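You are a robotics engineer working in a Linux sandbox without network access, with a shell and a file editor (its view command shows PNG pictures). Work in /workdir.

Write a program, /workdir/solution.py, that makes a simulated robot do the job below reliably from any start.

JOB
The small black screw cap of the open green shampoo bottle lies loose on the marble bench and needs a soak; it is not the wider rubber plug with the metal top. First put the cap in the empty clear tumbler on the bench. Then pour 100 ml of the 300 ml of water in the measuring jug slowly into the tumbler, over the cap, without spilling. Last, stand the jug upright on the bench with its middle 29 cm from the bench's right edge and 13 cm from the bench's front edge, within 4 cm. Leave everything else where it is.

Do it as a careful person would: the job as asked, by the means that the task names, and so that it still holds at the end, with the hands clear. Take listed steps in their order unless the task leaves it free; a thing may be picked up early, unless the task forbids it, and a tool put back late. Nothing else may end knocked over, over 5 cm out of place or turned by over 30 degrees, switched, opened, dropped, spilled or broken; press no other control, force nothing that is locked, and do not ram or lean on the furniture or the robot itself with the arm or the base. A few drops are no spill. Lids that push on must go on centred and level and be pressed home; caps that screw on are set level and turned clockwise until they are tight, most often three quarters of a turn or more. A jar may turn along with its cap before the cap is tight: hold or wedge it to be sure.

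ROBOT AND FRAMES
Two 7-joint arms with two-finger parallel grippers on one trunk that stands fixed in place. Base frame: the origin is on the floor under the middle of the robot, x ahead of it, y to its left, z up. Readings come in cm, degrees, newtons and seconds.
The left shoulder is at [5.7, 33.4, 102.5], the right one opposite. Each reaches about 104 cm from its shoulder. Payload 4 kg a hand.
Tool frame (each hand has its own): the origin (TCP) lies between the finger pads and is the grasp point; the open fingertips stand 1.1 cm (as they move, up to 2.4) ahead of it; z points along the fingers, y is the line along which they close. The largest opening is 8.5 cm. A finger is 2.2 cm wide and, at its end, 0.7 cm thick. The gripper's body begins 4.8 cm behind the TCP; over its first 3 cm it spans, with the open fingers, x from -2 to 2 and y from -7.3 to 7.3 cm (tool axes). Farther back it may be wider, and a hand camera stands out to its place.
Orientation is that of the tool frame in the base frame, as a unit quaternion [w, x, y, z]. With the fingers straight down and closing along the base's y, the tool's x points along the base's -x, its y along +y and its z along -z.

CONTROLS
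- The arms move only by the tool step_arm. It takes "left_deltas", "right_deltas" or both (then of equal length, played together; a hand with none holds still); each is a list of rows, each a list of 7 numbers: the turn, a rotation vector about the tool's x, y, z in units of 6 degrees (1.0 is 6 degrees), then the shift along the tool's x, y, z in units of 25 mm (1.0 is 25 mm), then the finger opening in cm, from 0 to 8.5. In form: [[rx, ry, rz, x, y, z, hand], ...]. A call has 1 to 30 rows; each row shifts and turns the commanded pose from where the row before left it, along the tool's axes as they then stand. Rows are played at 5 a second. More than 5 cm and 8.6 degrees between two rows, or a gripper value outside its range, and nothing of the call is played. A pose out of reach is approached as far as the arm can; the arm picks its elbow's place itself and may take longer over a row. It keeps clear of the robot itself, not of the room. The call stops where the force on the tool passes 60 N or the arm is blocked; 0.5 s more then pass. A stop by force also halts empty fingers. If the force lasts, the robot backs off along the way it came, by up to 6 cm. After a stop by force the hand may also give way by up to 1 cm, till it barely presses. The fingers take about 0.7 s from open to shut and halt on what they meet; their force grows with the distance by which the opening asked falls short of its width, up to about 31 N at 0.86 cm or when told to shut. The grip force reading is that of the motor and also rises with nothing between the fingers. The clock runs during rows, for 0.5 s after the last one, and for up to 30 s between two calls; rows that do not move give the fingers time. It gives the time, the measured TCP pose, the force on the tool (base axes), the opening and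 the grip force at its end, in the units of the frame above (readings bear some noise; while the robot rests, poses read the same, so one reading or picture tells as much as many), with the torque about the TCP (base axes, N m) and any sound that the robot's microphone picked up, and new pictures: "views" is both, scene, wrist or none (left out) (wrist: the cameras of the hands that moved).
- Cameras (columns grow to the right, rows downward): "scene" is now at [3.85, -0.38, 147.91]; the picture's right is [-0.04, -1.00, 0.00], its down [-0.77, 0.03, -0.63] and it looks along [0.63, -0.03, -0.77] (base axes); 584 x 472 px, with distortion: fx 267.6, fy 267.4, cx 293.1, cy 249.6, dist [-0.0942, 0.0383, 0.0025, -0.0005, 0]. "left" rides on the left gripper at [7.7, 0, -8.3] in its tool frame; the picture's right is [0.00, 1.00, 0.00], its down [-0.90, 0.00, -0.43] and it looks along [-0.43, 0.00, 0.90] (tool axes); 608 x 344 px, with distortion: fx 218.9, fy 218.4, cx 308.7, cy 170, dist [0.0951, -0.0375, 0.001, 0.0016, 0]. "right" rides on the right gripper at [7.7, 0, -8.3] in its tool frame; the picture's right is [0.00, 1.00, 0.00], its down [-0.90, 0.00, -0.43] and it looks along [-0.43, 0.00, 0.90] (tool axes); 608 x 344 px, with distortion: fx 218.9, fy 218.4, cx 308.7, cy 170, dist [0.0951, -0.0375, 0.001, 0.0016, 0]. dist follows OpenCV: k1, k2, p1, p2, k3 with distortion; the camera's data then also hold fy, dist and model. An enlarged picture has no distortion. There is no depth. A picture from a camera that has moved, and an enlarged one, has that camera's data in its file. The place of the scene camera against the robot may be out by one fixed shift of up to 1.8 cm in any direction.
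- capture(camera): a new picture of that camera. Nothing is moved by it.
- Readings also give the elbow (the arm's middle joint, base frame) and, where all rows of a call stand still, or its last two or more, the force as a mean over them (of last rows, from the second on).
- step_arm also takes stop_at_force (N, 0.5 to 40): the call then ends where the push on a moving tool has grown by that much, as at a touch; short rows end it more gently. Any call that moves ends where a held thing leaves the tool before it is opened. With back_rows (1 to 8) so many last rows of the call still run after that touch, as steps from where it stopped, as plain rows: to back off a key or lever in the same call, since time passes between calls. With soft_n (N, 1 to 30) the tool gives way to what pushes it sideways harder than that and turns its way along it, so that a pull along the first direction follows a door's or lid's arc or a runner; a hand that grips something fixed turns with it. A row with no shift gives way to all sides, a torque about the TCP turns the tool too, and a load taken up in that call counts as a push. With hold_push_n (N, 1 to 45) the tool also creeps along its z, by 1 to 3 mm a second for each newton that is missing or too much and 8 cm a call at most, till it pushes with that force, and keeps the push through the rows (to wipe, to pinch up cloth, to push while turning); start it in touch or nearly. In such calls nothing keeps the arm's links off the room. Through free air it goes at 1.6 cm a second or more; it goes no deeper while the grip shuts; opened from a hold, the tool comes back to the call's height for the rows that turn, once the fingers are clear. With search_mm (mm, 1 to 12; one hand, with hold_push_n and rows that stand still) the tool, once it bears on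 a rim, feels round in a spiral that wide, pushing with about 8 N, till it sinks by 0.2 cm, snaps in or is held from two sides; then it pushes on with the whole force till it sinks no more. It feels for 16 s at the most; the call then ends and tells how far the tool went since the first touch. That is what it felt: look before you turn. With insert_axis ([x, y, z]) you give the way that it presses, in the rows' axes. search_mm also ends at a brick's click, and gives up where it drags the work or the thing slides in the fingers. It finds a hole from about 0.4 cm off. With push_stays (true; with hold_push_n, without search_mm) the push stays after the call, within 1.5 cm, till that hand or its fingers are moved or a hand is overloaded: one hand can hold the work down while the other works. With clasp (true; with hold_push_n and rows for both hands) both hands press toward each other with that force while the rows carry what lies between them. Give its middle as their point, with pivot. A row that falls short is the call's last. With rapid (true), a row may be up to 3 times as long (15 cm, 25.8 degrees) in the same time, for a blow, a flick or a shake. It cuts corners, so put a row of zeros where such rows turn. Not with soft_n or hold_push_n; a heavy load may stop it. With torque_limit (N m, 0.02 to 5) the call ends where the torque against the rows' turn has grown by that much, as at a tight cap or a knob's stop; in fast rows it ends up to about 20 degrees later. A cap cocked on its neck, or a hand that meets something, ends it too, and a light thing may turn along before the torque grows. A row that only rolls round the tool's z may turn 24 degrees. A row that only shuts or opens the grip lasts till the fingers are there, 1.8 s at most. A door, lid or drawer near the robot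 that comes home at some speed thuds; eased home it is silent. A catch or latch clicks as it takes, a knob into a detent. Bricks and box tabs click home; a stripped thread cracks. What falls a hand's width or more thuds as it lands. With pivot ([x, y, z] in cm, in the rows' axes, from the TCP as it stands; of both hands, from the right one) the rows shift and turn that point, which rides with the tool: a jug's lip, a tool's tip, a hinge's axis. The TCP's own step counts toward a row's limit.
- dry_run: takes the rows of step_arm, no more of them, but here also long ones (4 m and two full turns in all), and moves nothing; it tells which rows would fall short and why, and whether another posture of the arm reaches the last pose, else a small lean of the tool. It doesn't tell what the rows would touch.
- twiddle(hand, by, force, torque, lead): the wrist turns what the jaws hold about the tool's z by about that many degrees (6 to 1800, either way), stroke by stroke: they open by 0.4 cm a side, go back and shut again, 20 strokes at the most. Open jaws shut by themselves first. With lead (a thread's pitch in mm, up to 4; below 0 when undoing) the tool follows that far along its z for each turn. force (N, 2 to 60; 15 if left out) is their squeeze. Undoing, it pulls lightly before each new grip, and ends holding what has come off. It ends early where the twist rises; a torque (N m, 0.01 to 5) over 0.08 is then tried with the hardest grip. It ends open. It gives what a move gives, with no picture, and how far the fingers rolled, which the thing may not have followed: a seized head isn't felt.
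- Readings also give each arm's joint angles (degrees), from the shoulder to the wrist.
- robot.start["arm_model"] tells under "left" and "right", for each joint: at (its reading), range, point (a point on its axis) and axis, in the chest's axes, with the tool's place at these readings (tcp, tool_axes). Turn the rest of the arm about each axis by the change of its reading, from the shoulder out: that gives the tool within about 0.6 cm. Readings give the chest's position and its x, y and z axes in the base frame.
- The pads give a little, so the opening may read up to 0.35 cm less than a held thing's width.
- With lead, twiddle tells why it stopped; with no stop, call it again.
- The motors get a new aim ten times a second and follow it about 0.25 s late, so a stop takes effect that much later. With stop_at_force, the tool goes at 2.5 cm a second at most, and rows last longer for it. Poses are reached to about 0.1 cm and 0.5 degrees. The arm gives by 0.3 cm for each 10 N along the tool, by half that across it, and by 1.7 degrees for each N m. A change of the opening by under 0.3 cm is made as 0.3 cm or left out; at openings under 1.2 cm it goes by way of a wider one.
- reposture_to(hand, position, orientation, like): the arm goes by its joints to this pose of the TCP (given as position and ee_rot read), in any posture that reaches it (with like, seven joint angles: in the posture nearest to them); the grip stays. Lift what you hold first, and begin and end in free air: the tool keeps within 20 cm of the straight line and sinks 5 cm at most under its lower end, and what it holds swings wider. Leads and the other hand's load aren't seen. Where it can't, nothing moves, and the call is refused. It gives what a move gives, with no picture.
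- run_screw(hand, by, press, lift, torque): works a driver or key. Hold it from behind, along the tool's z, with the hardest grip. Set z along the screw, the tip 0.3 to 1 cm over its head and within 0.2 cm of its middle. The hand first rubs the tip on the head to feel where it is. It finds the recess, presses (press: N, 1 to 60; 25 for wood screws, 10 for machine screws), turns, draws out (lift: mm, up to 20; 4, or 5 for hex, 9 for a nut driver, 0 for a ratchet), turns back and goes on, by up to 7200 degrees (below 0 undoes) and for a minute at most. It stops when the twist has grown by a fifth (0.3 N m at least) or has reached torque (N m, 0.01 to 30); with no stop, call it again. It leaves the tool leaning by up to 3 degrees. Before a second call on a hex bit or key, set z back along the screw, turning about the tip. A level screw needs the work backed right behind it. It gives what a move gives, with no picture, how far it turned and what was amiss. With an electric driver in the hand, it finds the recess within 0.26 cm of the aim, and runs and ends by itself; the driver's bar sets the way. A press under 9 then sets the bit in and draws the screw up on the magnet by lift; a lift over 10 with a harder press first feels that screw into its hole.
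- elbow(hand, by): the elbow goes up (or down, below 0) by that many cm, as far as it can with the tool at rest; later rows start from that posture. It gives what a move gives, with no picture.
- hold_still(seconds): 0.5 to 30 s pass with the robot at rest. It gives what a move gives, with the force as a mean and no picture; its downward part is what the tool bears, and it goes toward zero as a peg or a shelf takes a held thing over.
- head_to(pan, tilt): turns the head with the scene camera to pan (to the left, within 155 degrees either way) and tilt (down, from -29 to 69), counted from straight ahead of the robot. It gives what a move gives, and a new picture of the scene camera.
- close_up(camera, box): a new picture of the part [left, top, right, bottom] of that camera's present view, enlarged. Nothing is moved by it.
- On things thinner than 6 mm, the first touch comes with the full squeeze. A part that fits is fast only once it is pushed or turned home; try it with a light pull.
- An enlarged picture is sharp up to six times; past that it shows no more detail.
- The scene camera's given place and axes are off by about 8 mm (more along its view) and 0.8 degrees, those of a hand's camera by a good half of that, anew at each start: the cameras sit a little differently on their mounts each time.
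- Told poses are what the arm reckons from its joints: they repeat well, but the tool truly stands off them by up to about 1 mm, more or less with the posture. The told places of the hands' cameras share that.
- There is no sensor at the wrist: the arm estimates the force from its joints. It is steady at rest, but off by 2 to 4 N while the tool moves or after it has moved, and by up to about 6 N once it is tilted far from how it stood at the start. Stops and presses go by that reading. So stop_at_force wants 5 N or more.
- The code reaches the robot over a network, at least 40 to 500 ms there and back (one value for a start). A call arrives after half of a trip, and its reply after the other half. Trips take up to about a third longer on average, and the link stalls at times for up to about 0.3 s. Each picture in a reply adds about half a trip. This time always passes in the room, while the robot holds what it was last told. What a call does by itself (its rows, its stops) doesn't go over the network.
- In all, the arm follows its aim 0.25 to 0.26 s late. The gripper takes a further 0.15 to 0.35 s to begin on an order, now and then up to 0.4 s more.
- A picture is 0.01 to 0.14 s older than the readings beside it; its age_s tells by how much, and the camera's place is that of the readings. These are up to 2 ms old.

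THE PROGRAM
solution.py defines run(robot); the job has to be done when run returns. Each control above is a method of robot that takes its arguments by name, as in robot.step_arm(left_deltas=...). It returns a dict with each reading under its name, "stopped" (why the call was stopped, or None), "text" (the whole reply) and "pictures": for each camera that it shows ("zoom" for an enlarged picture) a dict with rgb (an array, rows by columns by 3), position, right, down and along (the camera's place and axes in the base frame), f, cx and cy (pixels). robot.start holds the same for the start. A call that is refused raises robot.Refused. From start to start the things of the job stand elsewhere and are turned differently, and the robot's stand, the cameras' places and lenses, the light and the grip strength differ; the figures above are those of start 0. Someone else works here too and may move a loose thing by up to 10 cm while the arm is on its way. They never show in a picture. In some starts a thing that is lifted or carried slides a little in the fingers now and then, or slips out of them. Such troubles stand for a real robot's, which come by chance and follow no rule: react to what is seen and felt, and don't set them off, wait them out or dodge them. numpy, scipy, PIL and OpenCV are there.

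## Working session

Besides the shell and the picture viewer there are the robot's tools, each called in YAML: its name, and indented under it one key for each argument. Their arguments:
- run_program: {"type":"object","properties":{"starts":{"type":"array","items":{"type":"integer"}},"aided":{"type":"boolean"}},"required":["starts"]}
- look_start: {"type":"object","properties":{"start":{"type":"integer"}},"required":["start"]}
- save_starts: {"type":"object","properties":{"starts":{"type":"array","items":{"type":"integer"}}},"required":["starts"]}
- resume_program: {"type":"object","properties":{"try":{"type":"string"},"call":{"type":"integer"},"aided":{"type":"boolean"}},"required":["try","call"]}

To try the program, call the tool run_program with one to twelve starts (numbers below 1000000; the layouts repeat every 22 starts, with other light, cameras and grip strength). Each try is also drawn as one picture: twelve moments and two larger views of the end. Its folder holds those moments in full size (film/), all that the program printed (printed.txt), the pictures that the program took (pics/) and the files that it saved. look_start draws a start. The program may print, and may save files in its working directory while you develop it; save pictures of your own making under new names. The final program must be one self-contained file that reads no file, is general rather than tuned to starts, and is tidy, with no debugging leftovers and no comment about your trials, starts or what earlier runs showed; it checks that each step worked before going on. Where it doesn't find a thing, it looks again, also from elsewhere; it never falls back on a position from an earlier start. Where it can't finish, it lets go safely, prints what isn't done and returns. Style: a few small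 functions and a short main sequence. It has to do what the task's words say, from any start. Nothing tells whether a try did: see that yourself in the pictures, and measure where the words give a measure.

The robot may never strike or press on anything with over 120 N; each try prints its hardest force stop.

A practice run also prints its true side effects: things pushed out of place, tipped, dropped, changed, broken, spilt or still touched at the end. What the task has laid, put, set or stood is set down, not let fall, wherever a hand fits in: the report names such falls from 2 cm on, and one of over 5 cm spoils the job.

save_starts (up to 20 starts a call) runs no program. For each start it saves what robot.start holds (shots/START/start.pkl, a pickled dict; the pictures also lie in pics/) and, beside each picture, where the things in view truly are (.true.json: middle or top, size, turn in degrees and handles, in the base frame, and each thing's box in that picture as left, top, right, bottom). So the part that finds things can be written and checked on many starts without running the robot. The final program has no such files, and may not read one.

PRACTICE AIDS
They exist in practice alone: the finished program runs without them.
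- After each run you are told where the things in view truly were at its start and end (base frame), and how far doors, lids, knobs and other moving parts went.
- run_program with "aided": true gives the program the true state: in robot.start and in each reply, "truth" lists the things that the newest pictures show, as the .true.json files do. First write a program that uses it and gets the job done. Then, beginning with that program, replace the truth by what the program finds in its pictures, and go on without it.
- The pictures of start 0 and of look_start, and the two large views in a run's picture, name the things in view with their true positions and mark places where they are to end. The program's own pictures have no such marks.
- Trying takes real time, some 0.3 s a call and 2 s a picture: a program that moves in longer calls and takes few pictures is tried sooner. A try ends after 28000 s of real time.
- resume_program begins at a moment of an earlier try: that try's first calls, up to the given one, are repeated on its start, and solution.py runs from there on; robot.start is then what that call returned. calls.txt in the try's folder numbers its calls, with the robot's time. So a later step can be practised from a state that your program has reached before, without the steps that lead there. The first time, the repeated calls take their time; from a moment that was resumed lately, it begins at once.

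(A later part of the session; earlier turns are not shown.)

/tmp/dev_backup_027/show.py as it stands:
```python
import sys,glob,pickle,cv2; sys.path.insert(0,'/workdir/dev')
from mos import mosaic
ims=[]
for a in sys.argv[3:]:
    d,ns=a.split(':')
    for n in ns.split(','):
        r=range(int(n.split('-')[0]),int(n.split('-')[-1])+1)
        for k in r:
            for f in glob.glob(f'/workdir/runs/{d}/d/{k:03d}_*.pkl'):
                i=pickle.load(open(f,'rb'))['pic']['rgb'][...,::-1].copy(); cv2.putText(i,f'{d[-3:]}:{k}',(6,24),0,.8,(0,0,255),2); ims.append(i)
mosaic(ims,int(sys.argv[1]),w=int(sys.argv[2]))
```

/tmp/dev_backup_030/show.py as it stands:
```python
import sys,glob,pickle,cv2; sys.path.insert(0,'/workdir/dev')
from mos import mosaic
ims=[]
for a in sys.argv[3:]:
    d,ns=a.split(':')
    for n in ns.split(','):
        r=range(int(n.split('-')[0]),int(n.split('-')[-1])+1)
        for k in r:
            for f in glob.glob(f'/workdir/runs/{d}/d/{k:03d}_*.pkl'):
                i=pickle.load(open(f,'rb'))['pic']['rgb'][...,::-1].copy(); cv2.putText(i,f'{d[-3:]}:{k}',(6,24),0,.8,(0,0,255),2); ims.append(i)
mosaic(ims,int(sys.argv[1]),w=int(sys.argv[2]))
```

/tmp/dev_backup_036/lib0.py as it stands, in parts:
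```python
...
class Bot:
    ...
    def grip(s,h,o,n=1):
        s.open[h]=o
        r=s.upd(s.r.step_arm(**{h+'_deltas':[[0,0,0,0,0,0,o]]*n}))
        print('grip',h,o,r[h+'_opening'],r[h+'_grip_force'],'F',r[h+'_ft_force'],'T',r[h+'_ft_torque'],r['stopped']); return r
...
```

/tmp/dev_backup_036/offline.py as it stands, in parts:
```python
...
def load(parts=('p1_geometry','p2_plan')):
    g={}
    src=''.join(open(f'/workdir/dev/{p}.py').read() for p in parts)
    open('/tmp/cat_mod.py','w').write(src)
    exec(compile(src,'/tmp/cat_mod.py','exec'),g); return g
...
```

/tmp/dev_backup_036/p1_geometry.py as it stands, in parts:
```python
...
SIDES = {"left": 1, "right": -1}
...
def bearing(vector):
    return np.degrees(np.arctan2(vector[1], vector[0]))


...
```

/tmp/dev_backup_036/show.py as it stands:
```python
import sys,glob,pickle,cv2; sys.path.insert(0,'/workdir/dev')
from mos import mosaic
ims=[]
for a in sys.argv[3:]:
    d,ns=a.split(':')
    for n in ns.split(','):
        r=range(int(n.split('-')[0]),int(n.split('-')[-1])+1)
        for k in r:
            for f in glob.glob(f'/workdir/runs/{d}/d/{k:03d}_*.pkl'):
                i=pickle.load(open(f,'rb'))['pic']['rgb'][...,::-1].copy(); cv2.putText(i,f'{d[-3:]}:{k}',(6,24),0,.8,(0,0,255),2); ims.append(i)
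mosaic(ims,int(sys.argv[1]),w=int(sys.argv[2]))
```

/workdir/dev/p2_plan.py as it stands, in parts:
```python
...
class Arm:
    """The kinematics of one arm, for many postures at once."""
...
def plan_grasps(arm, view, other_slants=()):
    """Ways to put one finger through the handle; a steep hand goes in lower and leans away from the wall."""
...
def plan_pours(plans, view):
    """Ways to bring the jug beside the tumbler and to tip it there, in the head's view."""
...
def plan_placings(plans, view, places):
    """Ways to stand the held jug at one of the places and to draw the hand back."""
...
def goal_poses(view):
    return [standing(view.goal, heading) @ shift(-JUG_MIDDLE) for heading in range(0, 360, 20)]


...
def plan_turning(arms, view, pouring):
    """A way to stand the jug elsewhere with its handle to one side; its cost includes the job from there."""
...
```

```bash
cd /workdir && cat runs/022_start18[23]/printed.txt; grep -n "refused" runs/022_start18[23]/log.txt | cut -c1-200
```

```text
Trouble: injected drop.
Trouble: the left hand did not arrive: it fell short.
Trouble: step_arm was refused: row 1 steps farther than a row can; nothing moved.
The cap is in the tumbler.
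105 ml have been poured.
The jug stands at its place.
Trouble: reposture_to was refused: it found no way there; nothing moved.
The cap is in the tumbler.
95 ml have been poured.
The jug stands at its place.
runs/022_start182/log.txt:95:[ 141.9   298] 66 tip TROUBLE step_arm was refused: row 1 steps farther than a row can; nothing moved
runs/022_start182/log.txt:101:[ 160.6   328] 72 next_step TROUBLE step_arm was refused: row 1 steps farther than a row can; nothing moved
runs/022_start183/log.txt:109:[ 152.8   694] 79 withdraw TROUBLE reposture_to was refused: it found no way there; nothing moved
```

run_program:
  starts: [236,296,298,300,302,306]
  aided: true

```text
start 236: the program ran to its end; ended at 181 s after 93 calls; force stops 0; side effects: none; picture: runs/037_start236/film.png
truly, at the start (base frame, cm): lid middle [77.0, 29.0, 80.8], turned -90.0 degrees; tumbler middle [71.7, -7.1, 84.6], turned -129.0 degrees; measuring jug middle [88.6, -11.9, 87.3], turned 86.0 degrees; front strip top [77.8, 2.3, 80.0], turned -90.0 degrees; bathroom door middle [32.5, 87.1, 100.4], turned to 0.0 degrees (shut 0.0, open 88.0)
truly, at the end (base frame, cm): tumbler middle [71.7, -7.1, 84.6], turned -129.0 degrees; measuring jug middle [79.0, -24.7, 87.3], turned 80.0 degrees; bathroom door middle [32.5, 87.1, 100.4], turned to 0.0 degrees (shut 0.0, open 88.0)
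truly, parts that move: bathroom door turns from 0 (shut) to 88 (open) degrees: 0 at the start, 0 to 0 on the way, 0 at the end; spray trigger turns from 0 (shut) to 20 (open) degrees: -0 at the start, -0 to -0 on the way, -0 at the end; empty soap box flap turns from 0 (shut) to 88 (open) degrees: 62 at the start, 62 to 62 on the way, 62 at the end; shower cap box flap turns from 0 (shut) to 88 (open) degrees: 0 at the start, 0 to 0 on the way, 0 at the end; soap box flap turns from 0 (shut) to 88 (open) degrees: 0 at the start, 0 to 0 on the way, 0 at the end
The cap is in the tumbler.
About 102 ml have been poured.
The jug stands at its place.

start 296: the program ran to its end; ended at 622 s after 276 calls; force stops 0; side effects: jug tipped; spilled 207 ml or g; jug was dropped, not set down; something was spilt; picture: runs/037_start296/film.png
truly, at the start (base frame, cm): lid middle [77.0, 29.0, 80.8], turned -90.0 degrees; tumbler middle [82.0, 18.7, 84.6], turned -158.0 degrees; measuring jug middle [70.6, -0.6, 87.3], turned -90.0 degrees; front strip top [77.8, 2.2, 80.0], turned -90.0 degrees; bathroom door middle [32.5, 87.1, 100.4], turned to 0.0 degrees (shut 0.0, open 88.0)
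truly, at the end (base frame, cm): tumbler middle [82.0, 18.7, 84.6], turned -158.0 degrees; measuring jug middle [76.1, 62.5, 4.2], turned -136.0 degrees; front strip top [77.8, 2.2, 80.0], turned -90.0 degrees; bathroom door middle [32.5, 87.1, 100.4], turned to -0.0 degrees (shut 0.0, open 88.0)
truly, parts that move: bathroom door turns from 0 (shut) to 88 (open) degrees: 0 at the start, 0 to 0 on the way, -0 at the end; spray trigger turns from 0 (shut) to 20 (open) degrees: -0 at the start, -0 to -0 on the way, -0 at the end; empty soap box flap turns from 0 (shut) to 88 (open) degrees: 62 at the start, 62 to 62 on the way, 62 at the end; shower cap box flap turns from 0 (shut) to 88 (open) degrees: 0 at the start, 0 to 0 on the way, 0 at the end; soap box flap turns from 0 (shut) to 88 (open) degrees: 0 at the start, 0 to 0 on the way, 0 at the end
Trouble: the tumbler is not seen under the jug.
Trouble: the jug is not seen.
Trouble: the jug is not seen.
Trouble: the jug is not seen.
Trouble: the jug is not seen.
Trouble: the jug is not seen.
Trouble: the jug is not seen.
Trouble: the jug is not seen.
Trouble: the jug is not seen.
Trouble: the jug is not seen.
Trouble: the jug is not seen.
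The cap is in the tumbler.
NOT DONE: about 73 ml have been poured.
NOT DONE: the jug is not at its place.

start 298: the program ran to its end; ended at 165 s after 88 calls; force stops 0; side effects: none; picture: runs/037_start298/film.png
truly, at the start (base frame, cm): lid middle [72.0, 29.0, 80.8], turned -90.0 degrees; tumbler middle [65.2, 13.8, 84.6], turned -143.0 degrees; measuring jug middle [74.3, -5.0, 87.3], turned -147.0 degrees; front strip top [72.8, 2.2, 80.0], turned -90.0 degrees
truly, at the end (base frame, cm): lid middle [65.2, 13.9, 83.1], turned -95.0 degrees; tumbler middle [65.2, 13.8, 84.6], turned -143.0 degrees; measuring jug middle [73.7, -27.6, 87.3], turned -35.0 degrees; front strip top [72.8, 2.2, 80.0], turned -90.0 degrees; bathroom door middle [27.5, 87.1, 100.4], turned to 0.0 degrees (shut 0.0, open 88.0)
truly, parts that move: bathroom door turns from 0 (shut) to 88 (open) degrees: 0 at the start, 0 to 0 on the way, 0 at the end; door knob turns from 0 (shut) to 60 (open) degrees: -0 at the start, -0 to -0 on the way, -0 at the end; spray trigger turns from 0 (shut) to 20 (open) degrees: -0 at the start, -0 to -0 on the way, -0 at the end; empty soap box flap turns from 0 (shut) to 88 (open) degrees: 62 at the start, 62 to 62 on the way, 62 at the end; shower cap box flap turns from 0 (shut) to 88 (open) degrees: 0 at the start, 0 to 0 on the way, 0 at the end; soap box flap turns from 0 (shut) to 88 (open) degrees: 0 at the start, 0 to 0 on the way, 0 at the end
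The cap is in the tumbler.
About 96 ml have been poured.
The jug stands at its place.

start 300: the program ran to its end; ended at 170 s after 87 calls; force stops 0; side effects: none; picture: runs/037_start300/film.png
truly, at the start (base frame, cm): lid middle [77.0, 34.0, 80.8], turned -90.0 degrees; tumbler middle [79.5, 22.6, 84.6], turned -129.0 degrees; measuring jug middle [77.7, -7.7, 87.3], turned 75.0 degrees; front strip top [77.8, 7.2, 80.0], turned -90.0 degrees
truly, at the end (base frame, cm): tumbler middle [79.5, 22.6, 84.6], turned -129.0 degrees; measuring jug middle [79.1, -18.7, 87.3], turned 59.0 degrees; front strip top [77.8, 7.2, 80.0], turned -90.0 degrees; bathroom door middle [32.5, 92.1, 100.4], turned to 0.0 degrees (shut 0.0, open 88.0)
truly, parts that move: bathroom door turns from 0 (shut) to 88 (open) degrees: 0 at the start, 0 to 0 on the way, 0 at the end; spray trigger turns from 0 (shut) to 20 (open) degrees: -0 at the start, -0 to -0 on the way, -0 at the end; empty soap box flap turns from 0 (shut) to 88 (open) degrees: 62 at the start, 62 to 62 on the way, 62 at the end; shower cap box flap turns from 0 (shut) to 88 (open) degrees: 0 at the start, 0 to 0 on the way, 0 at the end; soap box flap turns from 0 (shut) to 88 (open) degrees: 0 at the start, 0 to 0 on the way, 0 at the end
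The cap is in the tumbler.
About 102 ml have been poured.
The jug stands at its place.

start 302: the program ran to its end; ended at 207 s after 109 calls; force stops 0; side effects: none; picture: runs/037_start302/film.png
truly, at the start (base frame, cm): lid middle [77.0, 29.0, 80.8], turned -90.0 degrees; tumbler middle [71.7, -7.1, 84.6], turned -129.0 degrees; measuring jug middle [88.6, -11.9, 87.3], turned 86.0 degrees; front strip top [77.8, 2.3, 80.0], turned -90.0 degrees; bathroom door middle [32.5, 87.1, 100.4], turned to 0.0 degrees (shut 0.0, open 88.0); door knob middle [62.4, 86.5, 98.5], turned to -0.0 degrees (shut 0.0, open 60.0)
truly, at the end (base frame, cm): lid middle [72.7, -6.3, 83.5], turned -109.0 degrees; tumbler middle [71.7, -7.1, 84.6], turned -129.0 degrees; measuring jug middle [78.7, -24.8, 87.3], turned 79.0 degrees; bathroom door middle [32.5, 87.1, 100.4], turned to 0.0 degrees (shut 0.0, open 88.0)
truly, parts that move: bathroom door turns from 0 (shut) to 88 (open) degrees: 0 at the start, 0 to 0 on the way, 0 at the end; door knob turns from 0 (shut) to 60 (open) degrees: -0 at the start, -0 to -0 on the way, -0 at the end; spray trigger turns from 0 (shut) to 20 (open) degrees: -0 at the start, -0 to -0 on the way, -0 at the end; empty soap box flap turns from 0 (shut) to 88 (open) degrees: 62 at the start, 62 to 62 on the way, 62 at the end; shower cap box flap turns from 0 (shut) to 88 (open) degrees: 0 at the start, 0 to 0 on the way, 0 at the end; soap box flap turns from 0 (shut) to 88 (open) degrees: 0 at the start, 0 to 0 on the way, 0 at the end
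Trouble: the left hand did not arrive: stopped in row 10 (left hand): the held thing left the tool; the commanded pose is now the measured one.
The cap is in the tumbler.
About 102 ml have been poured.
The jug stands at its place.

start 306: the program ran to its end; ended at 172 s after 83 calls; force stops 0; side effects: none; picture: runs/037_start306/film.png
truly, at the start (base frame, cm): lid middle [72.0, 34.0, 80.8], turned -90.0 degrees; tumbler middle [65.8, 14.4, 84.6], turned -95.0 degrees; measuring jug middle [67.8, -10.0, 87.3], turned -108.0 degrees; front strip top [72.8, 7.2, 80.0], turned -90.0 degrees
truly, at the end (base frame, cm): lid middle [65.7, 13.7, 83.1], turned -85.0 degrees; tumbler middle [65.8, 14.4, 84.6], turned -95.0 degrees; measuring jug middle [74.8, -20.4, 87.3], turned -40.0 degrees; front strip top [72.8, 7.2, 80.0], turned -90.0 degrees; bathroom door middle [27.5, 92.1, 100.4], turned to 0.0 degrees (shut 0.0, open 88.0); shampoo miniature middle [63.1, 52.4, 82.7], turned -61.0 degrees
truly, parts that move: bathroom door turns from 0 (shut) to 88 (open) degrees: 0 at the start, 0 to 0 on the way, 0 at the end; spray trigger turns from 0 (shut) to 20 (open) degrees: -0 at the start, -0 to -0 on the way, -0 at the end; empty soap box flap turns from 0 (shut) to 88 (open) degrees: 62 at the start, 62 to 62 on the way, 62 at the end; shower cap box flap turns from 0 (shut) to 88 (open) degrees: 0 at the start, 0 to 0 on the way, 0 at the end; soap box flap turns from 0 (shut) to 88 (open) degrees: 0 at the start, 0 to 0 on the way, 0 at the end
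The cap is in the tumbler.
About 99 ml have been poured.
The jug stands at its place.
```

```bash
cd /workdir && awk '/take_jug/{f=1} f' runs/037_start296/log.txt | head -62 | cut -c1-200; sed -n 30,75p runs/037_start296/calls.txt | tr '\n' ';'
```

```text
[  53.7   113] 31 > take_jug (cost=54.07 lift=7.50 heading=75 drop=3 side=left gdip=36.00 place=[ 78.99 -24.68  80.  ]@40)
[  64.2   116] 32 grip left 2.7 2.69 [1.4, -1.8, -1.4]
[  73.5   125] 34 locate (tumbler_score) -> ([73.6  25.22 80.  ], 0.025348058)
[  73.5   125] 34 confirm_tumbler () -> None
[  73.5   126] 35 locate (rim_score) -> ([70.67  1.97 80.  ], 0.29410735)
[  76.1   130] 37 locate (tumbler_score) -> ([86.8  11.89 80.  ], 0.14155582)
[  76.1   130] 37 confirm_tumbler () -> None
[  76.1   131] 38 locate (rim_score) -> ([70.76  1.88 80.  ], 0.30192938)
[  76.1   133] 39 pad_offset () -> ([ 0.21 -0.46 -0.12], 0.73655796)
[  76.1   134] 39 fit_jug () -> ([70.48  1.72 80.25]@90, 0.64)
[  81.6   140] 41 grip left 0 1.15 [-2.6, -3.4, 0.2]
[  81.6   140] 41 > pour ()
[  84.6   153] 43 fit_jug () -> ([79.89  5.77 86.21]@75, 0.32)
[  86.9   157] 44 check_grip bar [ 0.07 -0.89 -1.06] yaw 0.2
[  86.9   159] 45 locate (tumbler_score) -> ([82.31 13.4  80.  ], 0.05724604)
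[  86.9   159] 45 confirm_tumbler () -> None
[  92.0   175] 46 tip (54.00) -> None
[  92.0   180] 47 fit_jug () -> ([81.82  0.09 88.49]@52, 0.38)
[  96.4   211] 48 check_grip bar [ 0.09 -2.61 -3.23] yaw -13.0
[  96.4   214] 49 locate (tumbler_score) -> ([82.05 18.56 80.  ], 0.5145562)
[  96.4   214] 49 water_volume () -> None
[  97.7   223] 50 tip (58.00) -> None
[  99.0   236] 51 tip (59.40) -> None
[  99.0   239] 52 locate (tumbler_score) -> ([82.13 18.5  80.  ], 0.4814681)
[  99.0   239] 52 water_volume () -> None
[ 100.3   253] 53 tip (60.80) -> None
[ 100.3   256] 54 locate (tumbler_score) -> ([82.02 18.47 80.  ], 0.49875855)
[ 100.3   256] 54 water_volume () -> None
[ 101.5   271] 55 tip (62.20) -> None
[ 101.5   274] 56 locate (tumbler_score) -> ([81.99 18.5  80.  ], 0.45627308)
[ 101.5   274] 56 water_volume () -> 20.27
[ 103.0   292] 57 tip (63.60) -> None
[ 103.0   297] 58 locate (tumbler_score) -> ([82.05 18.5  80.  ], 0.45356524)
[ 103.0   297] 58 water_volume () -> 44.16
[ 104.3   313] 59 tip (65.00) -> None
[ 104.3   316] 60 locate (tumbler_score) -> ([82.02 18.47 80.  ], 0.44834122)
[ 104.3   316] 60 water_volume () -> 73.12
[ 105.6   331] 61 tip (66.21) -> None
[ 105.6   335] 62 locate (tumbler_score) -> ([82.05 18.36 80.  ], 0.31228897)
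[ 110.6   380] 63 tip (0) -> None
[ 110.6   380] 63 > set_down ([70.48  1.72 80.  ]@90, 12)
[ 113.1   389] 65 fit_jug () -> ([70.97  1.92 92.38]@83, 0.36)
[ 116.3   394] 66 check_grip bar [ 0.19 -1.94 -3.16] yaw -20.1
[ 123.1   411] 69 grip left 2.7 2.71 [1.3, -2.5, -0.8]
[ 123.1   411] 69 next_step TROUBLE the tumbler is not seen under the jug
[ 138.9   502] 71 withdraw () -> None
[ 138.9   502] 71 withdraw () -> None
[ 140.0   571] 75 locate (tumbler_score) -> ([82.13 18.53 80.  ], 0.77937245)
[ 140.0   572] 75 locate (tumbler_score) -> ([82.11 18.53 80.02], 0.77987576)
[ 140.0   573] 75 locate (rim_score) -> ([ 96.43 -33.37  80.  ], 0.18767089)
[ 140.0   574] 75 locate (rim_score) -> ([ 96.57 -33.41  79.91], 0.19089985)
[ 146.1   582] 76 grip left 8.5 8.52 [2.5, -1.9, -1.2]
[ 149.2   604] 78 pad_offset () -> ([ 0.13 -0.47  0.19], 0.69239897)
[ 152.9   613] 79 locate (rim_score) -> ([87.43 59.37 80.  ], 0.0998889)
[ 152.9   614] 79 locate (rim_score) -> ([85.41 58.54 80.62], 0.11153944)
[ 155.9   618] 80 grip right 8.5 8.52 [0.8, -0.2, -0.6]
[ 158.8   638] 82 pad_offset () -> ([ 0.41 -0.28  0.13], 0.6372908)
[ 162.5   648] 83 locate (rim_score) -> ([100.97 -24.    80.  ], 0.055063482)
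[ 162.5   648] 83 locate (rim_score) -> ([101.34 -23.62  79.42], 0.070011295)
[ 165.5   653] 84 grip left 8.5 8.52 [0.6, -1.9, -2.0]
[ 168.7   677] 86 pad_offset () -> ([ 0.17 -0.49  0.07], 0.644631)
[ 172.6   685] 87 locate (rim_score) -> ([70.53 59.4  80.  ], 0.111803435)
30 54.0 s close_up;31 59.2 s close_up;32 64.2 s step_arm;33 73.5 s reposture_to;34 73.6 s close_up;35 73.8 s close_up;36 76.1 s step_arm;37 76.1 s close_up;38 76.3 s close_up;39 76.5 s capture;40 80.4 s step_arm;41 81.6 s step_arm;42 84.6 s step_arm;43 84.6 s capture;44 86.9 s step_arm;45 87.0 s close_up;46 92.0 s step_arm;47 92.1 s capture;48 96.4 s step_arm;49 96.4 s close_up;50 97.7 s step_arm;51 99.0 s step_arm;52 99.1 s close_up;53 100.3 s step_arm;54 100.3 s close_up;55 101.5 s step_arm;56 101.6 s close_up;57 103.0 s step_arm;58 103.1 s close_up;59 104.3 s step_arm;60 104.4 s close_up;61 105.6 s step_arm;62 105.6 s close_up;63 110.6 s step_arm;64 113.1 s step_arm;65 113.2 s capture;66 116.3 s step_arm;67 118.6 s step_arm;68 122.0 s step_arm;69 123.1 s step_arm;70 125.9 s step_arm;71 138.9 s reposture_to;72 140.0 s head_to;73 140.1 s close_up;74 140.1 s close_up;75 140.2 s close_up;
```

View /workdir/runs/037_start296/film.png

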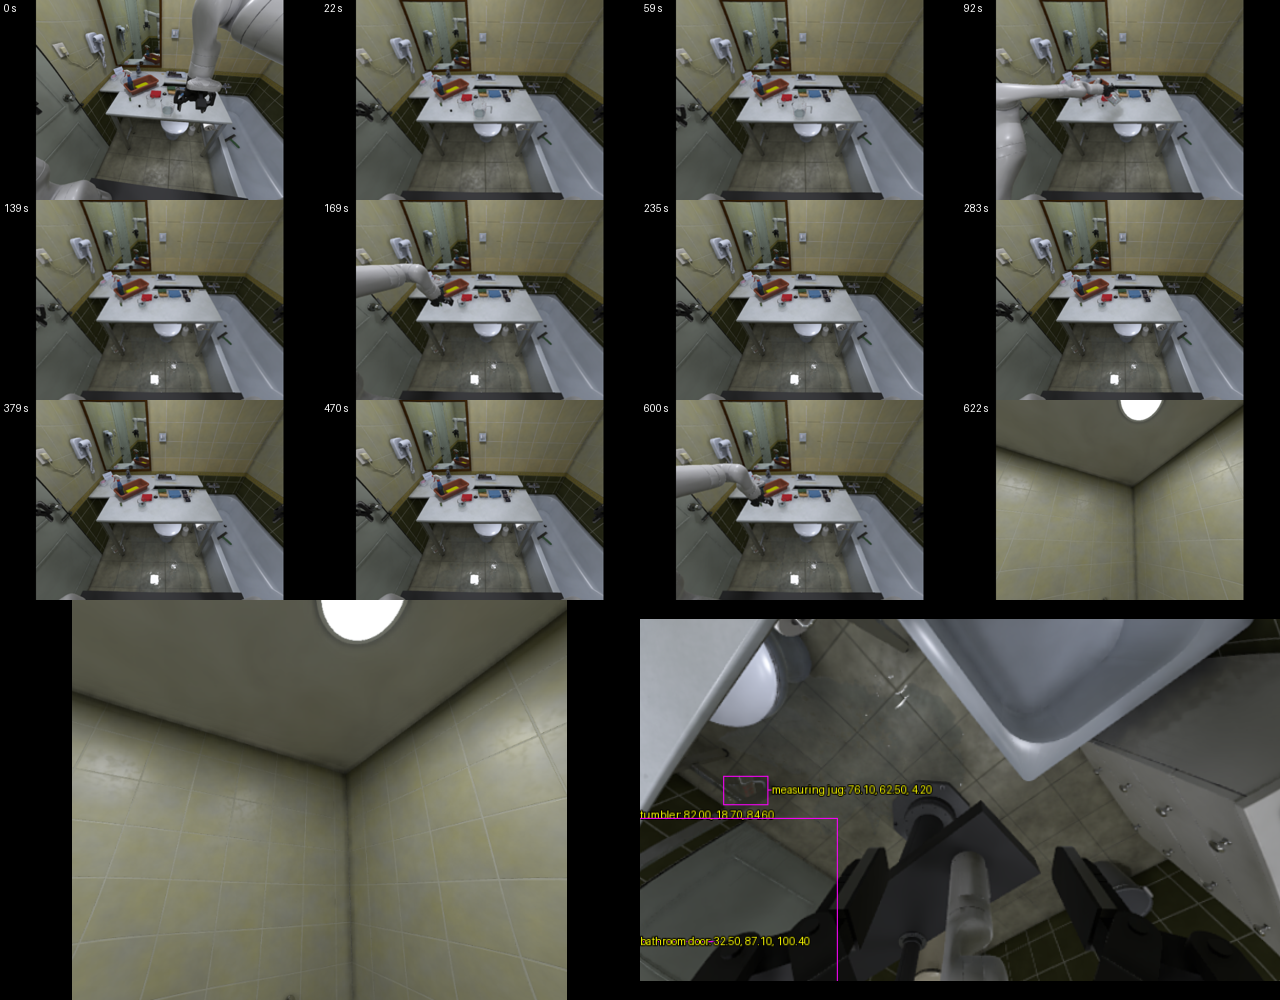

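```bash
cd /workdir && export OMP_NUM_THREADS=1 && python3 dev/show.py 3 480 037_start296:39,43,47,65,45,49,60,62,72 ; cat dev/slide.py; python3 dev/slide.py runs/037_start296 2>&1 | tail -20
```

```text
import sys; sys.path.insert(0,'/workdir/dev')
from liperr import *
for d in sys.argv[1:]:
    o=None; last=None
    for f in sorted(glob.glob(d+'/d/*')):
        if f.endswith('take_jug.dat'):
            if o: print(o)
            v,p=pickle.load(open(f,'rb')); grip=p['grip']; o=f"{d[-3:]} dip {np.degrees(np.arcsin(-grip[2,2])):2.0f}:"; last=None
        if not f.endswith('pkl') or o is None: continue
        x=pickle.load(open(f,'rb')); st=x['state']; hs=[s for s in SIDES if st[s+'_opening']<1.8]
        if not x['truth'] or not tru(x,'measuring jug') or not hs: continue
        h=hs[0]; J,rv,J0=true_jug(x,h,grip); T=np.linalg.inv(tool(x,h))@J
        a,b=carry(T,[BAR,BAR+UP]); u=b-a; c=a-u*a[0]/u[0]   # where the bar crosses the pads' middle plane
        up=-a[0]/u[0]; t=tru(x,'measuring jug').get('tilt',0)
        if last is None or abs(c[2]-last[0])>.2 or abs(up-last[1])>.2 or t<5: o+=f" [t{t:.0f} z{c[2]:+.1f} up{up:+.1f} r{rv[0]:+.0f},{rv[2]:+.0f}]"; last=(c[2],up)
        F=st[h+'_grip_force']
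    if o: print(o,f'F{F:.0f}')
296 dip 36: [t15 z-2.3 up+2.4 r-14,-20] [t16 z+0.2 up-0.2 r+14,-20] [t57 z-0.7 up+0.4 r+0,-21] [t60 z-0.3 up-0.3 r+3,-16] [t21 z+0.4 up+0.3 r+15,-20] F22
```

View /tmp/m.png

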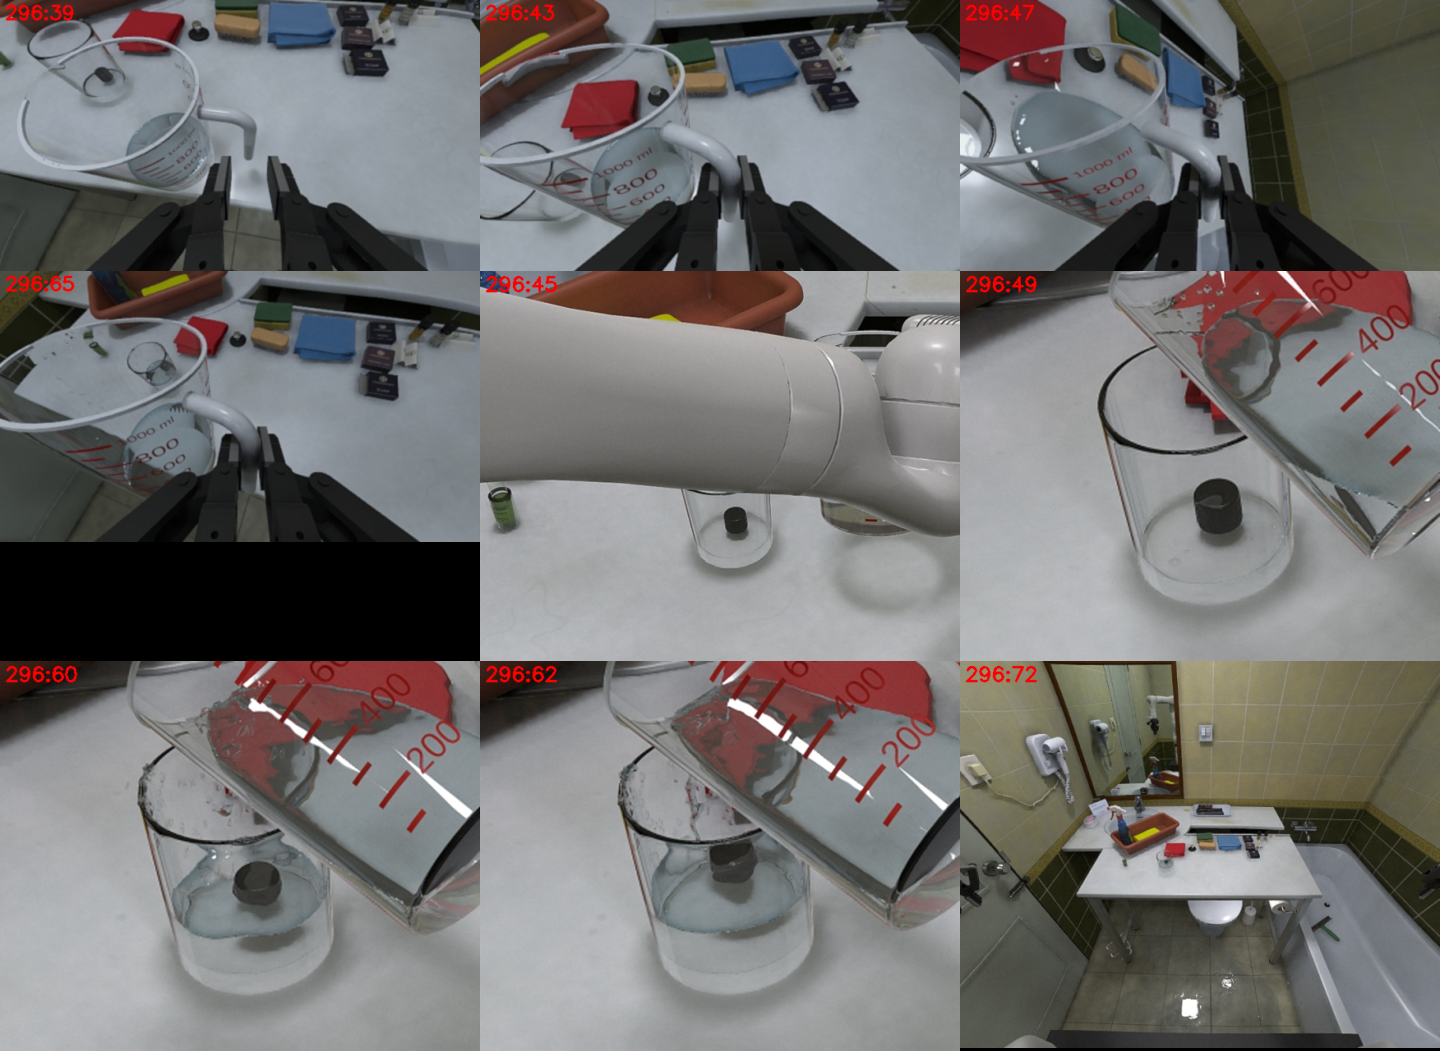

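```bash
cd /workdir && export OMP_NUM_THREADS=1 && cat dev/liperr.py; python3 dev/slide.py runs/032_* runs/036_* runs/037_* 2>&1 | cut -c1-250; grep -h "> take_jug" runs/032_start252/log.txt runs/028_start230/log.txt runs/023_start208/log.txt runs/022_start186/log.txt | cut -c1-200
```

```text
import sys; sys.path.insert(0,'/workdir/dev')
from vt import *
from scipy.optimize import least_squares
def true_jug(x,h,grip):
    """true jug pose from centre, yaw, tilt, with the bar near the fingers"""
    j=tru(x,'measuring jug'); J0=tool(x,h)@np.linalg.inv(grip)
    def mk(p): 
        J=J0.copy(); J[:3,:3]=J0[:3,:3]@Rotation.from_rotvec(p,degrees=True).as_matrix(); J[:3,3]=j['centre']-J[:3,:3]@[-2.45,0,7.27]; return J
    def res(p):
        J=mk(p); b=np.linalg.inv(J0)@np.r_[carry(J,[BAR])[0],1]-np.r_[BAR,1]; t=np.degrees(np.arccos(min(1,J[2,2])))
        return [((bearing(J[:2,0])-j['yaw'])%360-180)*max(.2,np.cos(np.radians(t)))/.3,(t-j.get('tilt',0))/.5,p[0]/2.5,p[1]/2.5,b[0]/.2,b[1]/.6]
    s=least_squares(res,[0.1,0.1,0.1]); return mk(s.x),s.x,J0
if __name__=='__main__':
  for d in sys.argv[1:]:
    for f in sorted(glob.glob(d+'/d/*')):
        if f.endswith('take_jug.dat'): v,p=pickle.load(open(f,'rb')); grip=p['grip']; head=p.get('heading')
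        if not f.endswith('pkl'): continue
        x=pickle.load(open(f,'rb')); st=x['state']
        if not x['truth'] or not tru(x,'measuring jug') or not tru(x,'tumbler'): continue
        if tru(x,'measuring jug').get('tilt',0)<66: continue
        h=[s for s in SIDES if st[s+'_opening']<1.8][0]
        J,rv,J0=true_jug(x,h,grip); T=np.linalg.inv(standing(tru(x,'tumbler')['centre'],head))
        rim=carry(T@J,ring(5.85,14.5,360)); low=rim[np.argmin(rim[:,2])]; lip=carry(T@J,[LIP])[0]
        o=f"{d[-3:]} {h} hd {head} tilt {tru(x,'measuring jug')['tilt']} lip(ahead,left,up) {lip} lowest {low} rot {rv} bar {(np.linalg.inv(J0)@np.r_[carry(J,[BAR])[0],1])[:3]-BAR}"
    print(o)
242 dip 25: [t13 z-0.2 up-0.4 r-10,+6]
242 dip  3: [t3 z-0.8 up-0.2 r+3,+4] [t1 z-0.5 up-0.3 r-1,+4] [t1 z-0.5 up-0.4 r-1,+4] F32
245 dip 36: [t1 z-0.0 up-1.2 r+0,-0]
245 dip  3: [t1 z-0.0 up-0.2 r+0,+1] [t1 z-0.0 up-0.1 r-0,+1] [t2 z-0.0 up-0.1 r+0,+1] F44
250 dip 36: [t6 z-0.7 up-0.2 r-5,-2] [t1 z-0.1 up-0.6 r+5,-2] [t54 z-0.4 up-0.4 r+0,-3] [t4 z-0.4 up-0.1 r+3,-4] F44
252 dip  3: [t1 z+0.0 up-0.0 r-0,+0] [t2 z+0.1 up-0.0 r+0,-0] [t0 z+0.1 up-0.1 r-1,-1] F32
254 dip 36: [t1 z-0.2 up-1.0 r-0,+0] [t1 z-0.2 up-1.0 r-1,+0] [t54 z+0.1 up-1.3 r-0,+1] [t70 z-0.0 up-1.1 r+0,+0] F29
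257 dip 25: [t1 z+0.1 up-0.9 r-0,+3] [t2 z+0.1 up-0.9 r+0,+3] [t0 z+0.0 up-0.7 r-0,+2] F22
260 dip  3: [t0 z-0.1 up+0.0 r+0,+1]
260 dip  3: [t2 z-0.2 up-0.1 r-2,-3] [t2 z-0.1 up-0.1 r+1,-3] [t4 z-0.7 up-0.1 r-3,-6] F39
261 dip  3: [t1 z-0.2 up-0.1 r+0,-1]
261 dip 25: [t1 z+0.1 up-0.5 r-0,+1] [t1 z+0.2 up-0.8 r+0,+2] [t1 z+0.1 up-0.9 r+0,+1] F21
267 dip 36: [t1 z+0.2 up-1.3 r+1,-2]
267 dip  3: [t1 z-0.3 up-0.0 r-1,-0] [t1 z-0.3 up-0.0 r-0,-0] [t1 z-0.4 up-0.1 r+0,+1] F29
282 dip  3: [t1 z+0.0 up-0.2 r-0,-0]
282 dip  3: [t1 z+0.1 up-0.2 r-0,+0] [t1 z+0.1 up-0.1 r-0,-0] [t2 z+0.3 up-0.2 r+0,+0] F23
250 dip 36: [t1 z+0.1 up-1.2 r-1,+1]
250 dip  3:
250 dip  3: [t0 z-0.4 up-0.2 r+0,+0] [t0 z-0.5 up-0.2 r-0,+0] [t2 z-0.5 up-0.2 r-0,-1] F44
264 dip 36: [t1 z+0.7 up-1.6 r+0,-2]
264 dip 14: [t2 z-0.0 up-0.3 r+2,-0] [t1 z+0.2 up-0.5 r+0,-0] [t59 z+0.0 up-0.3 r+0,+0] F23
272 dip 36: [t1 z-0.0 up-1.2 r+0,+1]
272 dip  3: [t1 z+0.0 up-0.1 r-0,-0] [t1 z+0.0 up-0.1 r-0,-0] [t3 z+0.2 up-0.1 r+0,+0] F39
283 dip  3: [t1 z+0.2 up-0.1 r-0,+0]
283 dip 25: [t1 z+0.2 up-0.8 r-0,+0] [t3 z+0.1 up-0.7 r-0,+0] [t2 z+0.2 up-0.8 r-0,-0] F20
286 dip 36: [t3 z+0.3 up-0.3 r+3,-0]
286 dip  3: [t0 z-0.7 up-0.3 r-0,+1] [t1 z-0.8 up-0.4 r-1,+1] [t2 z-1.2 up-0.4 r-2,+4] F28
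289 dip 36: [t1 z+0.5 up-1.4 r+1,-1]
289 dip  3: [t1 z-0.1 up-0.0 r+0,-1] [t0 z-0.1 up-0.0 r-0,-0] [t69 z-0.6 up-0.3 r-1,+1] [t1 z-0.6 up-0.3 r-0,+1] F32
294 dip 36: [t1 z-0.1 up-1.1 r+0,-0]
294 dip  3: [t1 z-0.2 up-0.3 r+0,-1] [t1 z-0.1 up-0.2 r-1,-0] [t53 z-0.4 up-0.1 r+0,-4] [t2 z-0.4 up-0.2 r+0,-4] F28
236 dip 36: [t1 z-0.5 up-0.9 r-0,+2] [t4 z-0.4 up-0.8 r-0,+2] [t58 z-0.5 up-0.5 r-0,+2] [t3 z-0.5 up-0.4 r-1,+2] F34
296 dip 36: [t15 z-2.3 up+2.4 r-14,-20] [t16 z+0.2 up-0.2 r+14,-20] [t57 z-0.7 up+0.4 r+0,-21] [t60 z-0.3 up-0.3 r+3,-16] [t21 z+0.4 up+0.3 r+15,-20] F22
298 dip 36: [t0 z-0.3 up-1.1 r+0,+0] [t2 z-0.2 up-1.2 r+0,+0] [t53 z-0.3 up-0.9 r+0,+0] [t4 z-0.0 up-1.1 r-0,+1] F35
300 dip  3: [t0 z+0.0 up-0.1 r+0,+0] [t1 z-0.0 up-0.2 r-0,+1] [t3 z-0.3 up-0.4 r-1,+2] F25
302 dip 36: [t1 z+0.2 up-1.2 r+1,-2] [t2 z+0.2 up-1.2 r-0,-2] [t70 z-0.2 up-0.5 r-0,-3] [t1 z-0.2 up-0.5 r-1,-4] F27
306 dip  3: [t2 z-0.6 up-0.3 r+2,-3] [t1 z-0.7 up-0.3 r+1,-3] [t1 z-0.6 up-0.2 r+2,-3] F34
[  66.1   146] 31 > take_jug (cost=25.22 lift=12 heading=120 drop=7.50 side=right gdip=3.00 place=[ 78.02 -23.93  80.  ]@120)
[  60.9   146] 31 > take_jug (cost=26.53 lift=12 heading=120 drop=7.50 side=right gdip=3.00 place=[ 77.16 -23.75  80.  ]@120)
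[ 103.0   230] 53 > take_jug (cost=37.23 lift=3 heading=90 drop=3 side=left gdip=36.00 place=[ 79.41 -23.42  80.  ]@40)
```

```bash
cd /workdir && cat > solution.py <<'E'
import numpy as np, cv2
def run(robot):
    n=[0]
    def shot(tag):
        r=robot.close_up(camera='scene',box=[200,170,400,330]); a=r['pictures']['zoom']['rgb']
        q=robot.capture(camera='left'); b=q['pictures']['left']['rgb']
        cv2.imwrite(f'a{n[0]}_z.png',a[...,::-1]); cv2.imwrite(f'a{n[0]}_h.png',b[...,::-1]); n[0]+=1
        t=r['truth']; t=t['things'] if isinstance(t,dict) else t
        print(tag,[(x['centre'],x.get('tilt'),x.get('yaw')) for x in t if x['name']=='measuring jug'],r.get('left_position'),r.get('left_ft_force'))
    shot('lowered')
    robot.step_arm(left_deltas=[[0,0,0,0,0,0,2.7]]); shot('opened')
    robot.step_arm(left_deltas=[[0,0,0,0,0,-0.35,2.7]]*4); shot('back 3.5')
    robot.step_arm(left_deltas=[[0,0,0,0,0,-0.35,2.7]]*4); shot('back 7')
    robot.head_to(pan=150,tilt=-20)
E
```

```text
(no output)
```

resume_program:
  try: "037_start296"
  call: 68
  aided: true

```text
start 296: the program ran to its end; ended at 130 s after 12 calls; force stops 0; side effects: none; picture: runs/038_start296/film.png
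truly, at the start (base frame, cm): lid middle [77.0, 29.0, 80.8], turned -90.0 degrees; tumbler middle [82.0, 18.7, 84.6], turned -158.0 degrees; measuring jug middle [70.6, -0.6, 87.3], turned -90.0 degrees; front strip top [77.8, 2.2, 80.0], turned -90.0 degrees; bathroom door middle [32.5, 87.1, 100.4], turned to 0.0 degrees (shut 0.0, open 88.0)
truly, at the end (base frame, cm): tumbler middle [82.0, 18.7, 84.6], turned -158.0 degrees; measuring jug middle [67.0, -4.9, 87.3], turned -80.0 degrees; empty soap box flap middle [93.5, -24.2, 80.4], turned to 62.0 degrees (shut 0.0, open 88.0); empty soap box middle [93.7, -27.5, 80.8], turned -87.0 degrees; nail brush middle [99.5, -2.0, 81.7], turned -96.0 degrees; shower cap box flap middle [100.7, -23.8, 80.8], turned to 0.0 degrees (shut 0.0, open 88.0); shower cap box middle [100.5, -26.5, 80.8], turned -94.0 degrees; basin plug middle [99.0, 6.5, 81.3], turned -90.0 degrees; glass cloth middle [104.5, -14.7, 81.1], its own corners [[98.4, -8.6, 80.3], [98.0, -9.7, 80.8], [96.6, -10.6, 81.1], [98.7, -8.5, 81.8]], 28% lying open
truly, parts that move: bathroom door turns from 0 (shut) to 88 (open) degrees: 0 at the start, 0 to 0 on the way, 0 at the end; shower cap box flap turns from 0 (shut) to 88 (open) degrees: 0 at the start, 0 to 0 on the way, 0 at the end; soap box flap turns from 0 (shut) to 88 (open) degrees: 0 at the start, 0 to 0 on the way, 0 at the end; empty soap box flap turns from 0 (shut) to 88 (open) degrees: 62 at the start, 62 to 62 on the way, 62 at the end
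lowered [([68.2, -1.7, 88.5], 19, -89.0)] None None
opened [([67.2, -2.4, 87.7], 7, -68.0)] None None
back 3.5 [([66.9, -3.5, 88.2], 9, -80.0)] None None
back 7 [([67.0, -4.9, 87.3], 0, -80.0)] None None
```

```bash
cd /workdir && export OMP_NUM_THREADS=1 && ./build.sh >/dev/null; cat dev/vt.py | head -30; cat > /tmp/t40.py <<'E'
import sys; sys.path.insert(0,'/workdir/dev')
from vt import *
globals().update(load(('p1_geometry','p2_plan','p3_robot','p4_vision','p5_job')))
for f in sys.argv[1:]:
    v,p=pickle.load(open(f,'rb')); v=Record(**v); n=int(f.split('start')[1].split('/')[0])
    st=pickle.load(open(f'/workdir/shots/{n%22}/start.pkl','rb')); arms=[Arm(st,s) for s in SIDES]
    print(n,'jug',v.jug[:2,3],bearing(v.jug[:2,0]),'tum',v.tumbler,'front',v.front,len(v.clutter))
    dip=lambda p: round(np.degrees(np.arcsin(-p.grip[2,2])))
    for a in arms:
        g=plan_grasps(a,v); print(a.side,'grasps',sorted([(round(p.cost),dip(p)) for p in g])[:12])
        q=plan_pours(g,v); print('   pours',sorted([(round(p.cost),dip(p),p.heading,p.lift) for p in q])[:8])
        r=plan_placings(q,v,goal_poses(v)); print('   placings',sorted([(round(p.cost),dip(p),p.heading,p.lift) for p in r])[:3])
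    t=plan_turning(arms,v,True); print('turning',t and (t.cost,t.arm.side,dip(t),t.place[:2,3],bearing(t.place[:2,0])))
E
python3 /tmp/t40.py runs/037_start296/d/031_take_jug.dat runs/032_start252/d/031_take_jug.dat
```

```text
import sys; sys.path.insert(0,'/workdir/dev')
from data import *
from offline import load
import time
globals().update(load(('p1_geometry','p2_plan','p3_robot','p4_vision','p5_job')))
np.set_printoptions(precision=2,suppress=True,linewidth=170)
def stitch(tiles):
    f=np.median([t['f'] for t in tiles]); lo=np.min([(-t['cx']/t['f'],-t['cy']/t['f']) for t in tiles],0)
    hi=np.max([((t['rgb'].shape[1]-t['cx'])/t['f'],(t['rgb'].shape[0]-t['cy'])/t['f']) for t in tiles],0)
    W,H=((hi-lo)*f).astype(int); out=np.zeros((H,W,3),np.uint8); c=-lo*f
    for t in tiles:
        k=f/t['f']; M=np.array([[k,0,c[0]-k*t['cx']],[0,k,c[1]-k*t['cy']]]); cv2.warpAffine(t['rgb'],M,(W,H),out,borderMode=cv2.BORDER_TRANSPARENT)
    return {**tiles[0],'rgb':out,'f':f,'cx':c[0],'cy':c[1]}
def pano(d): return stitch([get(d,f'tile{k}')['pic'] for k in range(3)])
def tjug(x):
    j=tru(x,'measuring jug'); return standing(j['centre'],j['yaw']+180)@shift([2.45,0,0])
def draw(img,P,pts,col=(0,0,255),s=1):
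    for u,v in P.pixels(np.asarray(pts).reshape(-1,3)): cv2.circle(img,(int(round((u*s+(s-1)/2)*16)),int(round((v*s+(s-1)/2)*16))),12,col,-1,cv2.LINE_AA,4)
def shifts(p):
    T=np.tile(np.eye(4),(len(p),1,1)); T[:,:3,3]=p; return T
def tool(x,h):
    st=x['state']; T=shift(st[h+'_position']); T[:3,:3]=Rotation.from_quat(np.roll(st[h+'_ee_rot'],-1)).as_matrix(); return T
def side_of(x):
    return min(SIDES,key=lambda h:np.linalg.norm(x['pic']['position']-x['state'][h+'_position']))
296 jug [70.71  1.88] 91.0 tum [82.13 18.56] front 65.06666666666666 10852
left grasps [(21, 36), (32, 25), (49, 14)]
   pours [(48, 36, 75, 7.5), (50, 25, 75, 3), (51, 25, 75, 7.5), (53, 25, 75, 12), (53, 36, 75, 3), (60, 36, 75, 12), (60, 36, 90, 3)]
   placings [(54, 36, 75, 7.5), (56, 36, 75, 7.5), (58, 36, 75, 3)]
right grasps [(7, 3), (10, 14), (10, 14), (10, 14), (12, 3), (14, 25), (14, 25), (19, 3), (19, 36), (19, 36), (35, 25), (46, 25)]
   pours [(87, 3, 120, 12), (88, 3, 120, 7.5), (91, 3, 120, 12), (93, 3, 120, 7.5), (240, 3, 120, 3), (311, 3, 120, 3)]
   placings [(102, 3, 120, 12), (102, 3, 120, 12), (102, 3, 120, 12)]
turning (np.float64(52.393229402952436), 'right', 3, array([80.07, -0.46]), np.float64(70.0))
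252 jug [70.96  1.64] 92.0 tum [81.97 18.6 ] front 65.62222222222222 11286
left grasps [(21, 36), (32, 25), (53, 14), (219, 36)]
   pours [(30, 36, 90, 3), (50, 36, 75, 7.5), (52, 25, 75, 3), (53, 25, 75, 7.5), (55, 25, 75, 12), (56, 36, 75, 3), (249, 36, 90, 12), (261, 36, 75, 7.5)]
   placings [(34, 36, 90, 3), (37, 36, 90, 3), (39, 36, 90, 3)]
right grasps [(7, 3), (8, 3), (10, 14), (10, 14), (10, 14), (12, 3), (14, 25), (14, 25), (19, 36), (20, 36), (31, 25), (34, 25)]
   pours [(19, 3, 120, 12), (22, 3, 120, 7.5), (30, 3, 135, 12), (31, 3, 135, 12), (34, 3, 135, 12), (35, 3, 120, 12), (35, 3, 135, 7.5), (35, 3, 135, 7.5)]
   placings [(25, 3, 120, 12), (25, 3, 120, 12), (26, 3, 120, 12)]
turning (np.float64(32.94680178053564), 'right', 3, array([85.62,  0.03]), np.float64(100.0))
```

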